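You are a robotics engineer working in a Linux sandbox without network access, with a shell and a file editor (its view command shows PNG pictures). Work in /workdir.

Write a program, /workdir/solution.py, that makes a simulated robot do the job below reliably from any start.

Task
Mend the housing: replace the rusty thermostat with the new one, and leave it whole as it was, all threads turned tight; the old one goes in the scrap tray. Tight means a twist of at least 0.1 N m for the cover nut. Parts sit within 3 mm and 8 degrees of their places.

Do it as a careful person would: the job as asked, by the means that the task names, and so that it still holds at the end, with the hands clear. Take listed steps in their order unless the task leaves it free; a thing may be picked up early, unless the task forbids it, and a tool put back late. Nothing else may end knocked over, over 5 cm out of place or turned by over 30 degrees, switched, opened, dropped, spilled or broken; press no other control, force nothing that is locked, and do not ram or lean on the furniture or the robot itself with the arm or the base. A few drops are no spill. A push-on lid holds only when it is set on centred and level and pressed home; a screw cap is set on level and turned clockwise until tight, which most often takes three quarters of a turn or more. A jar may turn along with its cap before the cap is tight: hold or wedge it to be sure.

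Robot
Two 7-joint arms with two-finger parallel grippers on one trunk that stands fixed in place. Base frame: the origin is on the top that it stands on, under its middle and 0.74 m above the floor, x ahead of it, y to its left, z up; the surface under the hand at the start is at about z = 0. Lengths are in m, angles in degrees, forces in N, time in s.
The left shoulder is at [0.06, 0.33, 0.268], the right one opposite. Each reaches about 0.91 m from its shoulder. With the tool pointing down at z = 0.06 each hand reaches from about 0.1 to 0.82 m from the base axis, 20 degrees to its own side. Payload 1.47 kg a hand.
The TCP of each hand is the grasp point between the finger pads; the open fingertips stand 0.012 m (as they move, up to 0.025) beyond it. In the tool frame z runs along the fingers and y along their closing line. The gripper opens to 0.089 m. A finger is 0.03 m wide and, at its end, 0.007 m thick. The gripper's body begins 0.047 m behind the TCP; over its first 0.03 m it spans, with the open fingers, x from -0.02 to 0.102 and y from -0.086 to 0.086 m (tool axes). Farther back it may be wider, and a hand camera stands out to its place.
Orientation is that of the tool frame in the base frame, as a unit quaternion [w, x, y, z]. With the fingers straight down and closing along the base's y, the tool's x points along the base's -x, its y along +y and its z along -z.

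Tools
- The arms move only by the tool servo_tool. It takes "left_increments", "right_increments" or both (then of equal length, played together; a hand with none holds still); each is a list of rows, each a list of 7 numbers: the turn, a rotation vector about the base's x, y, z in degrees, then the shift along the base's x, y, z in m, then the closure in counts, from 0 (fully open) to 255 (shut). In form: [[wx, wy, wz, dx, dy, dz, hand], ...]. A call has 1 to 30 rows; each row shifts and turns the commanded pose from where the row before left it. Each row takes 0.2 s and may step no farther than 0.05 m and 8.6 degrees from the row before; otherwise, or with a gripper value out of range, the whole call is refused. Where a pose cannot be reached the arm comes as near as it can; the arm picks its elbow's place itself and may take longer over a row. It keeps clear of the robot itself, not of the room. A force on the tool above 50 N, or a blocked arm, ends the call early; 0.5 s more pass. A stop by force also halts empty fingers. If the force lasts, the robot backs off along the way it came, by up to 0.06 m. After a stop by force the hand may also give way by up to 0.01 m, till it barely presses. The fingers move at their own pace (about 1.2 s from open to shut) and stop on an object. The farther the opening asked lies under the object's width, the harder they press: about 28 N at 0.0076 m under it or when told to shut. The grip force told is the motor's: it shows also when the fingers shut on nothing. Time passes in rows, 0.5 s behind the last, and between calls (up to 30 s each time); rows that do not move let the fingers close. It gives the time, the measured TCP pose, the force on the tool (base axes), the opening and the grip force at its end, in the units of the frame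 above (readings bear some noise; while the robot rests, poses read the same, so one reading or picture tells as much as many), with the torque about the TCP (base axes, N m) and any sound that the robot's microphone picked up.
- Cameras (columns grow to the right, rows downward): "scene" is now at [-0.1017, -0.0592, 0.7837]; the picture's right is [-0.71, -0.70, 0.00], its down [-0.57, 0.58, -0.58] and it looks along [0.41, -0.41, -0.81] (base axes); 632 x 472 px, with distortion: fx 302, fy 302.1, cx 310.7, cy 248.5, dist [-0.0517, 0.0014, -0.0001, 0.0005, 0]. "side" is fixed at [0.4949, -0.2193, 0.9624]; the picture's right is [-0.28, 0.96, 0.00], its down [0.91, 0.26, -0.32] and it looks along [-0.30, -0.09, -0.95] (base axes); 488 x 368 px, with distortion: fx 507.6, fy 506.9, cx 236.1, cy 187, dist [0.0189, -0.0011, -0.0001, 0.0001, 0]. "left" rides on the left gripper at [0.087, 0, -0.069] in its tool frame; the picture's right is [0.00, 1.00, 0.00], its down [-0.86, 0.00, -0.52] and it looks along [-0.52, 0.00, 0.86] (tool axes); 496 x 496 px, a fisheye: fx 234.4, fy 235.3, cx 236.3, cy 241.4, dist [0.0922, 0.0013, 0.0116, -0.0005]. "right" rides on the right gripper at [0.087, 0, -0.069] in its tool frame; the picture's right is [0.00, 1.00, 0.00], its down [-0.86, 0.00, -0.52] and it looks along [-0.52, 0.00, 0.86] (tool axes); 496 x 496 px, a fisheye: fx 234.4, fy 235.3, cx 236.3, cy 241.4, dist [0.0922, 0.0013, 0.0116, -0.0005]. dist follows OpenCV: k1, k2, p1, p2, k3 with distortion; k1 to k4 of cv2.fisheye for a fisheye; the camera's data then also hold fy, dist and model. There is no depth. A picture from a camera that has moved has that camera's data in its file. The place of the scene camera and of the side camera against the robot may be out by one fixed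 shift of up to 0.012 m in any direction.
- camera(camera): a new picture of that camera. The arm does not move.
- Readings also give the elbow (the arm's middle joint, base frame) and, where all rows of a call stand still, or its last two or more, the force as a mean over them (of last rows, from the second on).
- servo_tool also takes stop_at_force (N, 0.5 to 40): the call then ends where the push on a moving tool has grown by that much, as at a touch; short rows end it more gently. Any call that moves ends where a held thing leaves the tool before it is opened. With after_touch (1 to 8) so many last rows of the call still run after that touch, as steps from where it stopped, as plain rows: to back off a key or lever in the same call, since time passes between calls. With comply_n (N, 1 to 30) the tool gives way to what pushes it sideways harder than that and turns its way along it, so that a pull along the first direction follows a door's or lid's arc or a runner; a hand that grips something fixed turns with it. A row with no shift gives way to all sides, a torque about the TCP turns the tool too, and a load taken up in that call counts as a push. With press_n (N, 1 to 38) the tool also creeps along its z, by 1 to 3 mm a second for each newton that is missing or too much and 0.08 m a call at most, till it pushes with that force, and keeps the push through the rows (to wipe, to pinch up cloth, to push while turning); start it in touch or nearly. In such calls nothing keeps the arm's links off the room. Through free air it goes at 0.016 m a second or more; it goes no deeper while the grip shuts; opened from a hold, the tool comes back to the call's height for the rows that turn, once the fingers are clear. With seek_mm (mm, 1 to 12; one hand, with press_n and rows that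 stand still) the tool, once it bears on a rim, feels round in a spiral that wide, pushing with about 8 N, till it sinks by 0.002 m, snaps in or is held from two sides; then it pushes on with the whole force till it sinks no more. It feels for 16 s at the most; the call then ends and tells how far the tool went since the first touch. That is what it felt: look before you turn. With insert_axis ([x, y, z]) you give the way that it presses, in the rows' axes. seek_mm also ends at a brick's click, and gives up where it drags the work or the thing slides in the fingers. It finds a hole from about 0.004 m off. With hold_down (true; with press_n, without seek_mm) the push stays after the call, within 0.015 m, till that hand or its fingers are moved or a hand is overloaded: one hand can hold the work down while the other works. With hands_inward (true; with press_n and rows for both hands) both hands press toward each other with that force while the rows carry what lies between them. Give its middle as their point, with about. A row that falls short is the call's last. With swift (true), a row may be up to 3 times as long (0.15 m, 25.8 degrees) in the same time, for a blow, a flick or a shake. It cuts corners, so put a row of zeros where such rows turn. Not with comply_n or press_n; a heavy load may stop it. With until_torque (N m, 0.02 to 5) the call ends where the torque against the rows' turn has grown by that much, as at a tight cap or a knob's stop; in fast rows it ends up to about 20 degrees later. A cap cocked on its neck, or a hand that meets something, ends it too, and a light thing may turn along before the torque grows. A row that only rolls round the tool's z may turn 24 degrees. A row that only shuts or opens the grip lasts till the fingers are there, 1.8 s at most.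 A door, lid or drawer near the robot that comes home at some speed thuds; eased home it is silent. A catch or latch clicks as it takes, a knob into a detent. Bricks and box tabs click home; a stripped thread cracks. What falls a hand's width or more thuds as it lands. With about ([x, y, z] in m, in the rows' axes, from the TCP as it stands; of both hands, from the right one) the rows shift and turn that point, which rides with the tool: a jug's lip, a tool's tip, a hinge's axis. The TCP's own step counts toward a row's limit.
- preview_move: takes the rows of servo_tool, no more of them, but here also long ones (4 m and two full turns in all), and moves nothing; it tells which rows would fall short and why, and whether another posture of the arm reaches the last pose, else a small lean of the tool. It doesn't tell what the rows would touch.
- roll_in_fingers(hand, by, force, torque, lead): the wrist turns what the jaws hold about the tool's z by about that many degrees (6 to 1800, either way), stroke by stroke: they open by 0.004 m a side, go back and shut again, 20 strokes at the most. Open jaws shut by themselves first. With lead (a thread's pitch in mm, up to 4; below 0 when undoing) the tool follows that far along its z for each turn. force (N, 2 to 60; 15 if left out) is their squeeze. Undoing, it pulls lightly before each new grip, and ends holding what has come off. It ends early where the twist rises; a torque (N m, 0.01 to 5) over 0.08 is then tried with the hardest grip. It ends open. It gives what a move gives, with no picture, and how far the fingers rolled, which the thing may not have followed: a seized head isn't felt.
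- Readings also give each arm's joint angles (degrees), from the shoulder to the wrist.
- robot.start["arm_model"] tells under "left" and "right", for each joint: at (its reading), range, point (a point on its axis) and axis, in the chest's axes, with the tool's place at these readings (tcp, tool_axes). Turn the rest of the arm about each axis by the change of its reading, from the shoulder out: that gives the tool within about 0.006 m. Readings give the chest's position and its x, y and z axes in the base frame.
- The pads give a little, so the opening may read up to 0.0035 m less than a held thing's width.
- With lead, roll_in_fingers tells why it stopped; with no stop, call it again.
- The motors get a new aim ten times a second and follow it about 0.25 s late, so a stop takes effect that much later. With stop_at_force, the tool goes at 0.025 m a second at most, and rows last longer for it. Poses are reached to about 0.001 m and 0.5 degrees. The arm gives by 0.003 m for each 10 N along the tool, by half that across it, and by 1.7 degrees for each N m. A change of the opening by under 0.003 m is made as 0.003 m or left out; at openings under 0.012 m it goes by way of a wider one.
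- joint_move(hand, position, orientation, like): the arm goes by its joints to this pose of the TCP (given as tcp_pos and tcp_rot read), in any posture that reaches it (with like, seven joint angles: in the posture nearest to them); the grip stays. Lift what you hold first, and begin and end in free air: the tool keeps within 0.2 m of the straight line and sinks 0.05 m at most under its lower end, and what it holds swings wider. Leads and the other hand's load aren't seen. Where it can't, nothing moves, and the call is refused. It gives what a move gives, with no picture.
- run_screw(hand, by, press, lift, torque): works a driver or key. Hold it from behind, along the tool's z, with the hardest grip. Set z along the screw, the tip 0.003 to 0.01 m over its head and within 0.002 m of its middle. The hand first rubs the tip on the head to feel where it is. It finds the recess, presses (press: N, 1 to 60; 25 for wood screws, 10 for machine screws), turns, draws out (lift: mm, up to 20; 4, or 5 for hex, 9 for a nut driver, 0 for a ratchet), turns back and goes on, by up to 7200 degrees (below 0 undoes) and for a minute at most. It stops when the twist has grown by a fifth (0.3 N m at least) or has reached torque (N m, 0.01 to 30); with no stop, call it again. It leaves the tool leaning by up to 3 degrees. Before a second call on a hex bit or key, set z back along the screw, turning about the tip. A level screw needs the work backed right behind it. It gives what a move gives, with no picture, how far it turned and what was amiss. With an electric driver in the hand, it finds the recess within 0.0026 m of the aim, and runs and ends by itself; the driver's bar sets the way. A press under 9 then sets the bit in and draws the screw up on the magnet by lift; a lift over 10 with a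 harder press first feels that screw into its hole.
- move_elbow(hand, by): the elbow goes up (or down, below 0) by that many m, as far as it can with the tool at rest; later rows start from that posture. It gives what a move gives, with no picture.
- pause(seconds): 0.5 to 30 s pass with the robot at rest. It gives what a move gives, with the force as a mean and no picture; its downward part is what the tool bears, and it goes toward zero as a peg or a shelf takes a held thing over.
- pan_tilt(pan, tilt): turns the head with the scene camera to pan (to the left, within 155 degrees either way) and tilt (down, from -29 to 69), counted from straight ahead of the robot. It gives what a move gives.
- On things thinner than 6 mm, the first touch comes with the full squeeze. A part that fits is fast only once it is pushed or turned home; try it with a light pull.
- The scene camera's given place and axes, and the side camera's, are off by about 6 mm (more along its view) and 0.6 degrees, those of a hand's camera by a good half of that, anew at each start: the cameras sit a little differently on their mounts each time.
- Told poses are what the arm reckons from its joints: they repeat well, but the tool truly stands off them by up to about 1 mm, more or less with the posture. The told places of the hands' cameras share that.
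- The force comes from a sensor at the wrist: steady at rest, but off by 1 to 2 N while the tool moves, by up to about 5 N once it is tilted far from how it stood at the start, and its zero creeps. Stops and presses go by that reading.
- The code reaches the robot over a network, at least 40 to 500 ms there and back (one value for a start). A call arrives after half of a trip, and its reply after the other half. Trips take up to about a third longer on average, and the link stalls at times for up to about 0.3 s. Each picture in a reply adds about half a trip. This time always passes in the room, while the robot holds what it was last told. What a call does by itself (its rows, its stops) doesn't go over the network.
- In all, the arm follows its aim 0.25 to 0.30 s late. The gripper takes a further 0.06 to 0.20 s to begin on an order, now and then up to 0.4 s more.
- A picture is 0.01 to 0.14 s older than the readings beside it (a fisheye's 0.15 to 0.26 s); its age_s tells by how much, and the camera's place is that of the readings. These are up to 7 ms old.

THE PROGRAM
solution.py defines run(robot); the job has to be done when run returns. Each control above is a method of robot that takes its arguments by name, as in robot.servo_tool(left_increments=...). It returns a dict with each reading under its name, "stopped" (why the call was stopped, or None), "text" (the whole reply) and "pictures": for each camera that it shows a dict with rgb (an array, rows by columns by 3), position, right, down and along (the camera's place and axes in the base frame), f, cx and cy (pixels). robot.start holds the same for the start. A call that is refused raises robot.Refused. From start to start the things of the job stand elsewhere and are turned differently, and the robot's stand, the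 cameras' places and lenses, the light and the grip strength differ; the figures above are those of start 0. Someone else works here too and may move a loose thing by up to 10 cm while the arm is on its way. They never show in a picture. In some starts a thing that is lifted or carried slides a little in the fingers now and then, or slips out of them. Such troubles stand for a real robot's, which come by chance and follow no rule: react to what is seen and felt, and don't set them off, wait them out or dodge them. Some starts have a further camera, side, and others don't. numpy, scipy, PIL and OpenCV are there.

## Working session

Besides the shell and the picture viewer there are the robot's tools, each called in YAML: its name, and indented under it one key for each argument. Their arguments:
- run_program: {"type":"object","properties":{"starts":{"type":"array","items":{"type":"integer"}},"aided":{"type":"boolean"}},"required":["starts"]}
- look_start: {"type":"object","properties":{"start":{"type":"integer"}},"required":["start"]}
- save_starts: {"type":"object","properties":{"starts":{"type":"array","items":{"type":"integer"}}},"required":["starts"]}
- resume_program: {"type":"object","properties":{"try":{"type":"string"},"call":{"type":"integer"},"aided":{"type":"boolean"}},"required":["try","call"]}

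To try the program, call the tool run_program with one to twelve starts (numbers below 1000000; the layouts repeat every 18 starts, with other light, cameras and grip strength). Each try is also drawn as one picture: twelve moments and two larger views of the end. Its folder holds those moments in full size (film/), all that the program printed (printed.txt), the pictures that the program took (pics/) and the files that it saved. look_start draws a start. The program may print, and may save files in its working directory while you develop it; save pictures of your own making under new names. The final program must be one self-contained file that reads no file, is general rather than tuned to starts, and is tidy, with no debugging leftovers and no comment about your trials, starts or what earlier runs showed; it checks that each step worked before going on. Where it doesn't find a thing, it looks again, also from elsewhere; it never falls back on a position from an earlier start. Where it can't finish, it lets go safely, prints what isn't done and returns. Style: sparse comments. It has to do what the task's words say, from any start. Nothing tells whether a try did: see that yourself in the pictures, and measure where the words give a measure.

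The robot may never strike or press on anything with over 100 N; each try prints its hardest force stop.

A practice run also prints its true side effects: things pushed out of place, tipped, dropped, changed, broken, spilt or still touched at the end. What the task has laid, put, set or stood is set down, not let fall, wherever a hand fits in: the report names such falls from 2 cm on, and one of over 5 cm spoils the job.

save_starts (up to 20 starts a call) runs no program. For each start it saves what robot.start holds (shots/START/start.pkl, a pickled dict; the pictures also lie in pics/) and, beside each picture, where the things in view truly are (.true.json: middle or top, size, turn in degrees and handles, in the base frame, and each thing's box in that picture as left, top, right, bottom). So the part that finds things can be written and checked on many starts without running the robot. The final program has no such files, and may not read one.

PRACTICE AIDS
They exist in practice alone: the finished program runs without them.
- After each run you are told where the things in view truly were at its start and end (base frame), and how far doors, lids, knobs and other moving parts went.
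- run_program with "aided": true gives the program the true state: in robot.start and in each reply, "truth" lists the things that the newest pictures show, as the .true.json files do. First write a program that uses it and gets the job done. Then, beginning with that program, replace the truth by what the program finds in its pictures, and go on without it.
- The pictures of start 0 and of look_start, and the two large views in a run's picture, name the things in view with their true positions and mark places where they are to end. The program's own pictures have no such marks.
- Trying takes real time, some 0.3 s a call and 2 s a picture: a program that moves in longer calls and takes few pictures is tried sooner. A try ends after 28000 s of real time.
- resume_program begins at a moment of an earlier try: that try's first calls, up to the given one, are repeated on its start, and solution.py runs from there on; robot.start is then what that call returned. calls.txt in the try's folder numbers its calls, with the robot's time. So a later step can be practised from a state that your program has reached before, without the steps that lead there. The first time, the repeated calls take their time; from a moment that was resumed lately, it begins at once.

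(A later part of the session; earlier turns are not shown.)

```bash
cd /workdir && wc -l parts/*.py && cat build.py
```

```text
   97 parts/00_head.py
  102 parts/05_shapes.py
   60 parts/07_models.py
  108 parts/10_view.py
  108 parts/20_fit.py
   51 parts/25_stray.py
  151 parts/30_arm.py
   48 parts/40_parts.py
   99 parts/50_bench.py
   84 parts/55_finder.py
  190 parts/60_handler.py
  275 parts/70_job.py
 1373 total
import sys,glob
args=sys.argv[1:]
src='\n\n'.join(open(f).read().rstrip('\n')+'\n' for f in sorted(glob.glob('parts/*.py')))
open('core.py','w').write(src)
for a in args:
    if a.endswith('.py'): src+='\n\n'+open(a).read()
if 'dev' in args: src+=open('dev.py').read()
open('solution.py','w').write(src)
```

```bash
cd /workdir && cat parts/00_head.py parts/05_shapes.py parts/07_models.py
```

```text
"""Replace the thermostat in the housing: nuts off, cover off, swap, cover on, nuts tight.

Things are found by fitting edge models to the pictures of the hand cameras.
Lengths are in m, angles in degrees.
"""
import collections
import copy
import functools
import itertools
import math

import cv2
import numpy as np
from scipy.ndimage import gaussian_filter
from scipy.spatial import ConvexHull, KDTree
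from scipy.spatial.transform import Rotation

UP = np.array([0.0, 0.0, 1.0])


class Trouble(Exception):
    """A step did not work out."""


def wrap(angle, period=360.0):
    return (angle + period / 2) % period - period / 2


def unit(v):
    return v / np.maximum(np.linalg.norm(v, axis=-1, keepdims=True), 1e-12)


def apart(a, b):
    """Distance as seen from above."""
    return np.linalg.norm(np.subtract(a, b)[..., :2], axis=-1)


def bearing(v):
    return math.degrees(math.atan2(v[1], v[0]))


def turn(vector):
    return Rotation.from_rotvec(vector, degrees=True).as_matrix()


def turn_vector(matrix):
    return Rotation.from_matrix(matrix).as_rotvec(degrees=True)


class Pose:
    def __init__(self, p=(0, 0, 0), R=None):
        self.p = np.array(p, float)
        self.R = np.eye(3) if R is None else np.array(R, float)

    def __matmul__(self, other):
        return Pose(self.p + self.R @ other.p, self.R @ other.R)

    def __call__(self, points):
        return np.asarray(points) @ self.R.T + self.p

    def inverse(self):
        return Pose(-self.R.T @ self.p, self.R.T)

    def shifted(self, by):
        return Pose(self.p + by, self.R)

    def drawn_back(self, by):
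        return self.shifted(by * self.R[:, 2])

    def at_height(self, z):
        return Pose([self.p[0], self.p[1], z], self.R)

    @property
    def tilt(self):
        return math.degrees(math.atan2(math.hypot(*self.R[:2, 2]), self.R[2, 2]))

    @property
    def lean(self):
        """Rotation vector that tips the vertical onto the z axis."""
        toward = math.atan2(self.R[1, 2], self.R[0, 2])
        return self.tilt * np.array([-math.sin(toward), math.cos(toward), 0.0])

    @property
    def yaw(self):
        return bearing(turn(-self.lean) @ self.R[:, 0])


def flat(x=0.0, y=0.0, z=0.0, yaw=0.0):
    return Pose([x, y, z], turn([0, 0, yaw]))


def pitched(angle):
    return Pose(R=turn([0, angle, 0]))


def spun(pose, step, span=360):
    return [pose @ flat(yaw=yaw) for yaw in range(0, span, step)]
def edge_samples(a, b, step, normals):
    """Each sample holds a point, its step along the edge and the normals of the two faces that meet there."""
    count = math.ceil(np.linalg.norm(b - a) / step)
    return [[a + (b - a) * (i + 0.5) / count, (b - a) / count, *normals] for i in range(count)]


class Solid:
    """The convex hull of some corners."""

    def __init__(self, points, step=0.002):
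        hull = ConvexHull(points)
        self.planes = np.unique(hull.equations.round(6), axis=0)
        self.centre = (hull.min_bound + hull.max_bound) / 2
        self.radius = np.linalg.norm(hull.points - self.centre, axis=1).max()
        self.edges = []
        for (face, k), other in np.ndenumerate(hull.neighbors):
            normals = hull.equations[[face, other], :3]
            if other > face and normals[0] @ normals[1] < 0.99999:
                self.edges += edge_samples(*hull.points[np.delete(hull.simplices[face], k)], step, normals)

    def heights(self, points):
        return points @ self.planes[:, :3].T + self.planes[:, 3]

    def hides(self, points, eye, skin):
        toward = self.centre - eye
        hidden = toward @ toward - (unit(points - eye) @ toward) ** 2 < (self.radius + skin) ** 2
        near, far = self.heights(points[hidden]) - skin, self.heights(eye) - skin
        crossing = near / np.where(near == far, 1e-12, near - far)
        enters = np.where(near > 0, np.where(far > 0, 2.0, crossing), 0.0).max(axis=1)
        hidden[hidden] = enters < np.where(far > 0, crossing, 1.0).clip(max=1.0).min(axis=1)
        return hidden


class Shape:
    """Solids, level rims on their faces, and points of known colour. Of walls only the rims show."""

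    def __init__(self, solids, rims=(), walls=(), period=180, **colours):
        self.solids, self.period, self.colours = [*solids, *walls], period, colours
        edges = [edge for solid in solids for edge in solid.edges]
        for rim in rims:
            loop = rim[ConvexHull(rim[:, :2]).vertices]
            for a, b in itertools.pairwise([*loop, loop[0]]):
                edges += edge_samples(a, b, 0.005, (UP, -UP))
        self.edges = np.array(edges)
        self.points = self.edges[:, 0]
        self.centre = (self.points.min(axis=0) + self.points.max(axis=0)) / 2
        self.radius = np.linalg.norm(self.points - self.centre, axis=1).max()


class Thing:
    def __init__(self, shape, pose):
        self.shape, self.pose = shape, pose

    @property
    def centre(self):
        return self.pose(self.shape.centre)

    @property
    def foot(self):
        return self.pose(self.shape.points)[:, 2].min()

    def hides(self, points, eye, skin=-0.0003):
        points, eye = map(self.pose.inverse(), (points, eye))
        return np.any([solid.hides(points, eye, skin) for solid in self.shape.solids], axis=0)

    def outline(self, eye):
        """Points and steps of the creases and silhouettes that face the eye."""
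        point, step, first, second = self.shape.edges.transpose(1, 0, 2)
        ray = unit(self.pose.inverse()(eye) - point)
        a, b = (first * ray).sum(axis=1), (second * ray).sum(axis=1)
        shown = (a * b < 0) | (((first * second).sum(axis=1) < 0.8) & (np.minimum(a, b) > 0.2))
        return self.pose(point[shown]), step[shown] @ self.pose.R.T

    def touches(self, points, margin):
        points = self.pose.inverse()(points)
        inside = np.zeros(len(points), bool)
        for solid in self.shape.solids:
            near = np.linalg.norm(points - solid.centre, axis=1) < solid.radius + margin
            inside[near] |= solid.heights(points[near]).max(axis=1) < margin
        return inside

    def meets(self, other, margin):
        if np.linalg.norm(self.centre - other.centre) > self.shape.radius + other.shape.radius + margin:
            return False
        return any(a.touches(b.pose(b.shape.points), margin).any() for a, b in ((self, other), (other, self)))


def ring(radius, x=0.0, y=0.0, z=0.0, sides=36):
    angles = np.arange(sides) * math.tau / sides
    return np.column_stack([x + radius * np.cos(angles), y + radius * np.sin(angles), np.full(sides, z)])


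def corners(x, y):
    return [(x, y), (-x, y), (-x, -y), (x, -y)]


def oblong(length, width, radius=0.0, z=0.0):
    return np.vstack([ring(radius, x, y, z, 16) for x, y in corners(length / 2 - radius, width / 2 - radius)])


def prism(outline, low, high, step=0.002):
    return Solid([*(outline + low * UP), *(outline + high * UP)], step)
STUDS = (-0.048, 0.048)
PITCH = 0.00125
THERMOSTAT_SEAT, COVER_SEAT, NUT_SEAT, THREAD_START = 0.033, 0.062, 0.092, 0.0997
TRAY_FLOOR = 0.004
LEDGES = (0.0, TRAY_FLOOR, 0.008, 0.032)
FULL_OPENING = 0.0888

FLANGE = np.vstack([ring(0.035)] + [ring(0.0118, x) for x in STUDS])
HOUSING = Shape([prism(oblong(0.19, 0.1295, 0.007), 0, 0.008, 0.004), prism(FLANGE, 0.008, 0.062, 0.004)]
                + [prism(ring(0.005, x, y, sides=18), 0.008, 0.012) for x, y in corners(0.0845, 0.0543)]
                + [prism(ring(0.004, x, sides=18), 0.062, 0.101, 0.003) for x in STUDS],
                [ring(0.028, z=0.062)],
                blue=[(x, y, 0.008) for x, y in corners(0.075, 0.045) + corners(0.085, 0.02) + corners(0.03, 0.055)],
                pale=[(x, 0, 0.072) for x in (-0.033, 0.033)])
COVER = Shape([prism(FLANGE, 0, 0.0095), prism(ring(0.026), 0.0095, 0.028), prism(ring(0.016), 0.028, 0.062, 0.003)]
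              + [prism(ring(0.01, x), 0.0095, 0.03, 0.003) for x in STUDS],
              [ring(0.0123, z=0.062), ring(0.0215)] + [ring(0.005, x, z=z) for x in STUDS for z in (0, 0.03)],
              pale=[*ring(0.022, z=0.028, sides=6), *((x, 0, 0.01) for x in (-0.054, -0.035, 0.035, 0.054))])
NUT = Shape([prism(ring(0.0084, sides=24), 0, 0.003), prism(ring(0.0075, sides=6), 0.003, 0.013, 0.0015)],
            [ring(0.0042, z=z) for z in (0, 0.013)], period=60, brass=ring(0.0055, z=0.006, sides=6))
THERMOSTAT = ([prism(ring(0.0155), 0.002, 0.0275), prism(ring(0.0269), 0.026, 0.029), prism(ring(0.015), 0.029, 0.031),
               Solid([*oblong(0.033, 0.012, z=0.029), *oblong(0.0265, 0.012, z=0.048)])],
              [ring(0.0236, z=0.029), ring(0.0236, z=0.026), ring(0.006)])
NEW = Shape(*THERMOSTAT, brass=[*ring(0.018, z=0.029, sides=6), (0, 0, 0.04)])
OLD = Shape(*THERMOSTAT, rust=NEW.colours["brass"])
TRAY_WALLS = oblong(0.118, 0.0035) + [0, 0.048, 0], oblong(0.0035, 0.088) + [0.063, 0, 0]
TRAY = Shape([], [oblong(0.129, 0.099, 0.011), oblong(0.13, 0.1, 0.011, 0.034), oblong(0.123, 0.093, 0.008, 0.034)],
             [prism(oblong(0.12, 0.09), 0, TRAY_FLOOR)]
             + [prism(side * wall, 0, 0.034) for wall in TRAY_WALLS for side in (1, -1)],
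             red=[(x, y, 0.034) for x, y in corners(0.052, 0.038) + corners(0.02, 0.015)])
RACK = Shape([prism(oblong(0.136, 0.065), 0, 0.032, 0.004)], [ring(0.0175, x, z=0.032) for x in (-0.034, 0.034)],
             pale=[(x, y, 0.032) for x, y in corners(0.058, 0.023) + corners(0.006, 0.02)],
             wood=[(x, y, 0) for x, y in corners(0.095, 0.02) + corners(0.04, 0.055)])
LEAFLET = Shape([Solid([(x, y, z) for x in (-0.21, 0.21) for y, z in ((-0.095, 0), (0.045, 0.265), (0.095, 0))],
                       0.008)], period=360,
                pale=[(x, y, z) for x in (-0.195, -0.07, 0.07, 0.195) for y, z in ((-0.09, 0.01), (-0.03, 0.125))],
                wood=[(x, -0.11, 0) for x in (-0.19, -0.07, 0.07, 0.19)] + [(x, -0.085, 0) for x in (-0.235, 0.235)])
PALM = Solid([*oblong(0.04, 0.11, z=0.047), *oblong(0.08, 0.12, z=0.13), *oblong(0.14, 0.14, z=0.32)], 0.012)
CAMERA = Solid([*(oblong(0.034, 0.044) + [-0.087, 0, 0.05]), *(oblong(0.08, 0.044) + [-0.068, 0, 0.11])], 0.008)


def fingertip(opening):
    """How far the fingertips stand beyond the grasp point."""
    return 0.0234 - 0.0115 * (opening / FULL_OPENING) ** 3


@functools.cache
def finger_shape(opening):
    knuckle = 0.054 - 0.14 * opening
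    pad = [(x, y, z) for x in (-0.015, 0.015) for y in (0, 0.007) for z in (0, 0.044)]
    back = [(x, 0.013, z) for x in (-0.008, 0.008) for z in (0.009, 0.044)]
    link = [(x, y, z) for x in (-0.015, 0.015)
            for y, z in ((0, 0.042), (0.02, 0.042), (knuckle, 0.06), (knuckle, 0.09), (-opening / 2, 0.09))]
    return Shape([Solid((np.array(piece) + [0, opening / 2, -fingertip(opening)]) * [1, side, 1], 0.005)
                  for piece in (pad + back, link) for side in (1, -1)])


@functools.cache
def hand_shape(opening):
    return Shape(finger_shape(opening).solids + [PALM, CAMERA])
```

```bash
cd /workdir && cat parts/10_view.py parts/20_fit.py parts/25_stray.py
```

```text
def sample(image, pixels, method=cv2.INTER_CUBIC):
    count = pixels.size // 2
    padded = np.resize(pixels.astype(np.float32), (count // 256 + 1, 256, 2))
    values = cv2.remap(image, padded, None, method)
    return values.reshape(-1, *image.shape[2:])[:count].reshape(pixels.shape[:-1] + image.shape[2:])


def ramp(value, low, high):
    return np.clip((value - low) / (high - low), 0, 1)


def distinctness(slope):
    return slope ** 2 / (slope ** 2 + 0.06 ** 2)


class View:
    """One picture of a hand's fisheye camera."""

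    def __init__(self, picture, hand, opening, mount):
        self.picture, self.hand = picture, hand
        self.fingers = Thing(finger_shape(round(opening, 3)), hand)
        axes = np.column_stack([picture["right"], picture["down"], picture["along"]])
        self.told = Pose(picture["position"], Rotation.from_matrix(axes).as_matrix())
        self.pose = self.told @ mount
        self.rgb = cv2.GaussianBlur(np.asarray(picture["rgb"], np.float32), (0, 0), 0.6)
        brightness = cv2.GaussianBlur(self.rgb.mean(axis=2), (0, 0), 5)[..., None] + 40
        self.slopes = [cv2.Scharr(self.rgb, -1, *order) / 32 / brightness for order in ((1, 0), (0, 1))]

    @property
    def mount(self):
        return self.told.inverse() @ self.pose

    def colours(self):
        red, green, blue = np.log(self.rgb + 12).transpose(2, 0, 1)
        warm, yellow, light = red - green, green - blue, self.rgb.mean(axis=2)
        brass = ramp(yellow - 1.5 * warm, 0.08, 0.22)
        wood = ramp(warm + yellow, 0.15, 0.3) * ramp(warm - yellow, 0.25, 0.12) * (1 - brass)
        return {"blue": ramp(warm + yellow, 0.0, -0.2),
                "red": ramp(warm - 2 * yellow, 0.1, 0.35),
                "brass": np.maximum(brass, 0.6 * ramp(light, 235, 250)),
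                "rust": ramp(warm - 0.8 * yellow, 0.03, 0.1) * ramp(warm - yellow, 0.6, 0.4) * ramp(light, 130, 90),
                "pale": ramp(np.hypot(warm, yellow), 0.25, 0.12) * ramp(light, 25, 60),
                "wood": wood}

    def edge_map(self):
        """Nearness of an edge, for each of eight directions."""
        dx, dy = self.slopes
        layers = []
        for nx, ny, _ in ring(1.0, sides=16)[:8].tolist():
            across, along = np.linalg.norm([dx * nx + dy * ny, dx * ny - dy * nx], axis=3)
            layers.append(distinctness(across) * (across > 2.5 * along))
        return cv2.GaussianBlur(np.dstack(layers), (0, 0), 0.8)

    def cells(self, pixels):
        return np.round(pixels).astype(int) @ [1, self.rgb.shape[1]]

    def nearness(self, cells, normals):
        layers = np.round(np.arctan2(normals[:, 1], normals[:, 0]) * 8 / math.pi).astype(int) % 8
        return self.edge_map.take(8 * cells + layers, mode="clip")

    def project(self, points, pose=None):
        pose = pose or self.pose
        local = (points - pose.p) @ pose.R
        radius = np.maximum(np.hypot(local[..., 0], local[..., 1]), 1e-9)
        angle = np.arctan2(radius, local[..., 2])
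        k, square = self.picture["dist"], angle * angle
        scale = angle * (1 + square * (k[0] + square * (k[1] + square * (k[2] + square * k[3])))) / radius
        return (local[..., :2] * scale[..., None] * [self.picture["f"], self.picture["fy"]]
                + [self.picture["cx"], self.picture["cy"]])

    def covers(self, points):
        """Inside the lens's circle and not behind the gripper's body."""
        ray = unit(points - self.pose.p)
        in_hand = ray @ self.hand.R
        return (ray @ self.pose.R[:, 2] > 0.62) & (in_hand[..., 0] < -1.8 * in_hand[..., 2])

    def sees(self, points, things):
        seen = self.covers(points) & ~self.fingers.hides(points, self.pose.p, 0.0015)
        for thing in things:
            seen[seen] = ~thing.hides(points[seen], self.pose.p)
        return seen

    def trace(self, things, scene, limit=5000):
        """The things' visible edges: points, their pixels, normals and lengths in the picture."""
        points, steps = map(np.concatenate, zip(*(thing.outline(self.pose.p) for thing in things)))
        stride = math.ceil(len(points) / limit)
        points, steps = points[::stride], steps[::stride] * stride
        seen = self.sees(points, [*things, *scene])
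        points, steps = points[seen], steps[seen]
        pixels = self.project(points)
        along = self.project(points + steps / 2) - self.project(points - steps / 2)
        return points, pixels, unit(along[:, ::-1] * [1, -1]), np.linalg.norm(along, axis=1)

    def snap(self, pixels, normals, reach):
        """How far along each normal the picture shows a matching edge, and how well it matches."""
        steps = np.arange(-2.5 * reach - 0.5, 2.5 * reach + 0.6, 0.5)
        line = pixels[:, None] + steps[:, None] * normals[:, None]
        dx, dy = (sample(slope, line) for slope in self.slopes)
        nx, ny = normals.T[..., None, None]
        across, along = np.linalg.norm([dx * nx + dy * ny, dx * ny - dy * nx], axis=3)
        a, b, c = across[:, :-2], across[:, 1:-1], across[:, 2:]
        peak = (b > a) & (b >= c) & (b > 1.7 * along[:, 1:-1])
        offsets = steps[1:-1] + 0.25 * peak * (c - a) / np.maximum(2 * b - a - c, 1e-9)
        matches = peak * distinctness(b) * np.exp(-0.5 * (offsets / reach) ** 2)
        best = np.arange(len(pixels)), matches.argmax(axis=1)
        return offsets[best], matches[best]
ALIKE = 0.42
HERE = np.zeros((1, 3))
SLIDING = (0.004, 0.004, 0, 0, 0, 6)
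LOOSE = (0.004, 0.004, 0.004, 6, 6, 10)
TUMBLED = (0.004, 0.004, 0.004, 10, 10, 10)
MOUNT_PLAY = (0.005, 0.005, 0.006, 0.4, 0.4, 0.4)
FINE = (2, 1.4, 1, 0.7, 0.7)
NARROW = (3, 2, 2, 1.4, 1, 1, 0.7, 0.7)
WIDE = (8, 6, 5, 4, 3) + NARROW


def nudge(vector):
    return Pose(vector[:3], turn(vector[3:]))


def fit(things, views, scene, play, camera_play=(0,) * 6, axes=None, reaches=NARROW):
    """Move the things as one, and the camera on its mount, till their edges lie on the pictures'.

    play is how far each of x, y, z and the three turns may be expected to be off.
    """
    play = np.array([*play, *camera_play], float)
    ways = np.diag(play)[play > 0]
    gone = np.zeros(len(ways))
    for reach in reaches:
        pivot = Pose(things[0].centre, axes)
        stiffness, pull = np.eye(len(ways)), -gone
        trials = [(pivot @ nudge(way[:6]) @ pivot.inverse(), nudge(way[6:])) for way in 0.01 * ways]
        for view in views:
            points, pixels, normals, lengths = view.trace(things, scene)
            offsets, matches = view.snap(pixels, normals, reach)
            shifts = [view.project(motion(points), view.pose @ mount) - pixels for motion, mount in trials]
            rates = (shifts * normals).sum(axis=2) / 0.01
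            weighted = rates * matches * lengths / (4 * reach ** 2)
            stiffness, pull = stiffness + weighted @ rates.T, pull + weighted @ offsets
        step = np.linalg.solve(stiffness, pull)
        gone = gone + step
        for thing in things:
            thing.pose = pivot @ nudge((step @ ways)[:6]) @ pivot.inverse() @ thing.pose
        for view in views:
            view.pose = view.pose @ nudge((step @ ways)[6:])
    return likeness(things, views, scene)


def likeness(things, views, scene, reach=1.0):
    """The share of the things' edges that the pictures show."""
    found, total = 0.0, 10.0
    for view in views:
        _, pixels, normals, lengths = view.trace(things, scene)
        found, total = found + view.snap(pixels, normals, reach)[1] @ lengths, total + lengths.sum()
    return found / total


def grid(centre, half, step):
    xs, ys = (c + step * np.arange(-int(h / step), int(h / step) + 1) for c, h in zip(centre[:2], np.broadcast_to(half, 2)))
    return np.array([(x, y, 0.0) for x in xs for y in ys])


def colour_match(shape, pose, views, shifts=HERE):
    """For each shift of the pose, how well the pictures show the shape's colours."""
    found, total = 0.0, 1.0
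    for view, (colour, probes) in itertools.product(views, shape.colours.items()):
        points = pose(probes)[:, None] + shifts
        covered = view.covers(points)
        found = found + (sample(view.colours[colour], view.project(points), cv2.INTER_LINEAR) * covered).sum(axis=0)
        total = total + covered.sum(axis=0)
    return found / total


def edge_match(thing, views, scene, shifts):
    """For each shift of the thing, how near its edges come to those in the pictures."""
    found, total = np.zeros(len(shifts)), 10.0
    for view in views:
        points, _, normals, lengths = view.trace([thing], scene, 150)
        found += view.nearness(view.cells(view.project(points + shifts[:, None])), normals) @ lengths
        total += lengths.sum()
    return found / total


def best(trials):
    return max(trials, key=lambda trial: trial[0])


def best_of(trials, count):
    return [pose for _, pose in sorted(trials, key=lambda trial: -trial[0])[:count]]


def guesses(shape, stances, spots, views, scene, seeds=4):
    """Likely poses of the shape near any of the spots, in any of the stances: by colour first, then by edges."""
    size = np.ptp(shape.points, axis=0).max()
    colours = np.array([colour_match(shape, stance, views, spots) for stance in stances])
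    promise, found = colours.max(axis=0), []
    shifts = grid((0, 0), 0.06 * size + 0.006, 0.01 * size + 0.001)
    while len(found) < 2 * seeds and promise.max() > max(0.2, 0.6 * colours.max()):
        i, trials = promise.argmax(), []
        for k in np.flatnonzero(colours[:, i] > 0.8 * promise[i]):
            pose = stances[k].shifted(spots[i])
            match = edge_match(Thing(shape, pose), views, scene, shifts)
            trials.append((match.max(), pose.shifted(shifts[match.argmax()])))
        found += sorted(trials, key=lambda trial: -trial[0])[:2]
        promise[np.linalg.norm(spots - spots[i], axis=1) < 2 * shifts.max()] = 0
    return best_of(found, seeds)


def seek(shape, stances, spots, views, scene, play, seeds=4):
    """The best fitting pose, or None where nothing looks like the shape."""
    things = [Thing(shape, pose) for pose in guesses(shape, stances, spots, views, scene, seeds)]
    results = [(fit([thing], views, scene, play), thing.pose) for thing in things]
    return best([(ALIKE, None), *results])[1]
def tint(colour, spots, views, scene):
    """How well the pictures agree that each spot has the colour."""
    found, total = 0.5 * math.log(0.1), 0.5
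    for view in views:
        seen = view.sees(spots, scene)
        found = found + seen * np.log(0.1 + sample(view.colours[colour], view.project(spots), cv2.INTER_LINEAR))
        total = total + seen
    return np.exp(found / total)


def patches(shape, near, reach, views, scene, earlier):
    """Middles of patches of the shape's colour and size that the earlier views lack, the likeliest first."""
    colour, = shape.colours
    layer = grid(near, reach, 0.007)
    spots = np.concatenate([layer + z * UP for z in np.arange(0.005, 0.14, 0.007)])
    gain = (tint(colour, spots, views, scene) - 0.8 * tint(colour, spots, earlier, [])).clip(0)
    side, size = math.isqrt(len(layer)), 0.3 * shape.radius / 0.007
    gain = gaussian_filter(gain.reshape(-1, side, side), size, mode="nearest")
    gain = (gain - 0.9 * gaussian_filter(gain, (0, 3 * size, 3 * size))).ravel()
    gain /= 1 + (apart(spots, near) / reach) ** 2 + (spots[:, 2] / 0.15) ** 2
    while gain.max() > 0.04:
        best = spots[gain.argmax()]
        yield best
        gain[apart(spots, best) < 0.05] = 0


@functools.cache
def attitudes(shape):
    """Poses about the shape's centre: lying on each side of its hull, and leaning in between."""
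    sides = ConvexHull(shape.points - shape.centre).equations
    between = unit(np.array(list(itertools.product(range(-3, 4), repeat=3))) + 0.01)
    ups = [UP]
    for up in [*-sides[np.argsort(-sides[:, 3]), :3], *between]:
        if max((twin(up) @ np.transpose(ups)).max() for twin in spun(Pose(), shape.period)) < 0.96:
            ups.append(up)
    return [Pose(R=Rotation.align_vectors(UP, up)[0].as_matrix()) @ Pose(-shape.centre) for up in ups]


def tumbled(shape, near, views, seeds=20):
    """Likely poses, in any attitude, of a shape whose centre is near that point."""
    def placed(attitude):
        found, total = 0.0, 10.0
        for view, (offsets, which) in zip(views, moves):
            _, pixels, normals, lengths = view.trace([Thing(shape, attitude.shifted(near))], [], 150)
            found = found + (view.nearness(view.cells(pixels) + offsets[:, None], normals) @ lengths)[which]
            total += lengths.sum()
        return found.max() / total, attitude.shifted(spots[found.argmax()])

    spots = near + list(itertools.product(np.linspace(-1, 1, 37) * (0.012 + 0.45 * shape.radius), repeat=3))
    moves = [np.unique(view.cells(view.project(spots) - view.project(near)), return_inverse=True) for view in views]
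    return best_of([best(placed(yawed @ pose) for yawed in spun(Pose(), 12)) for pose in attitudes(shape)], seeds)
```

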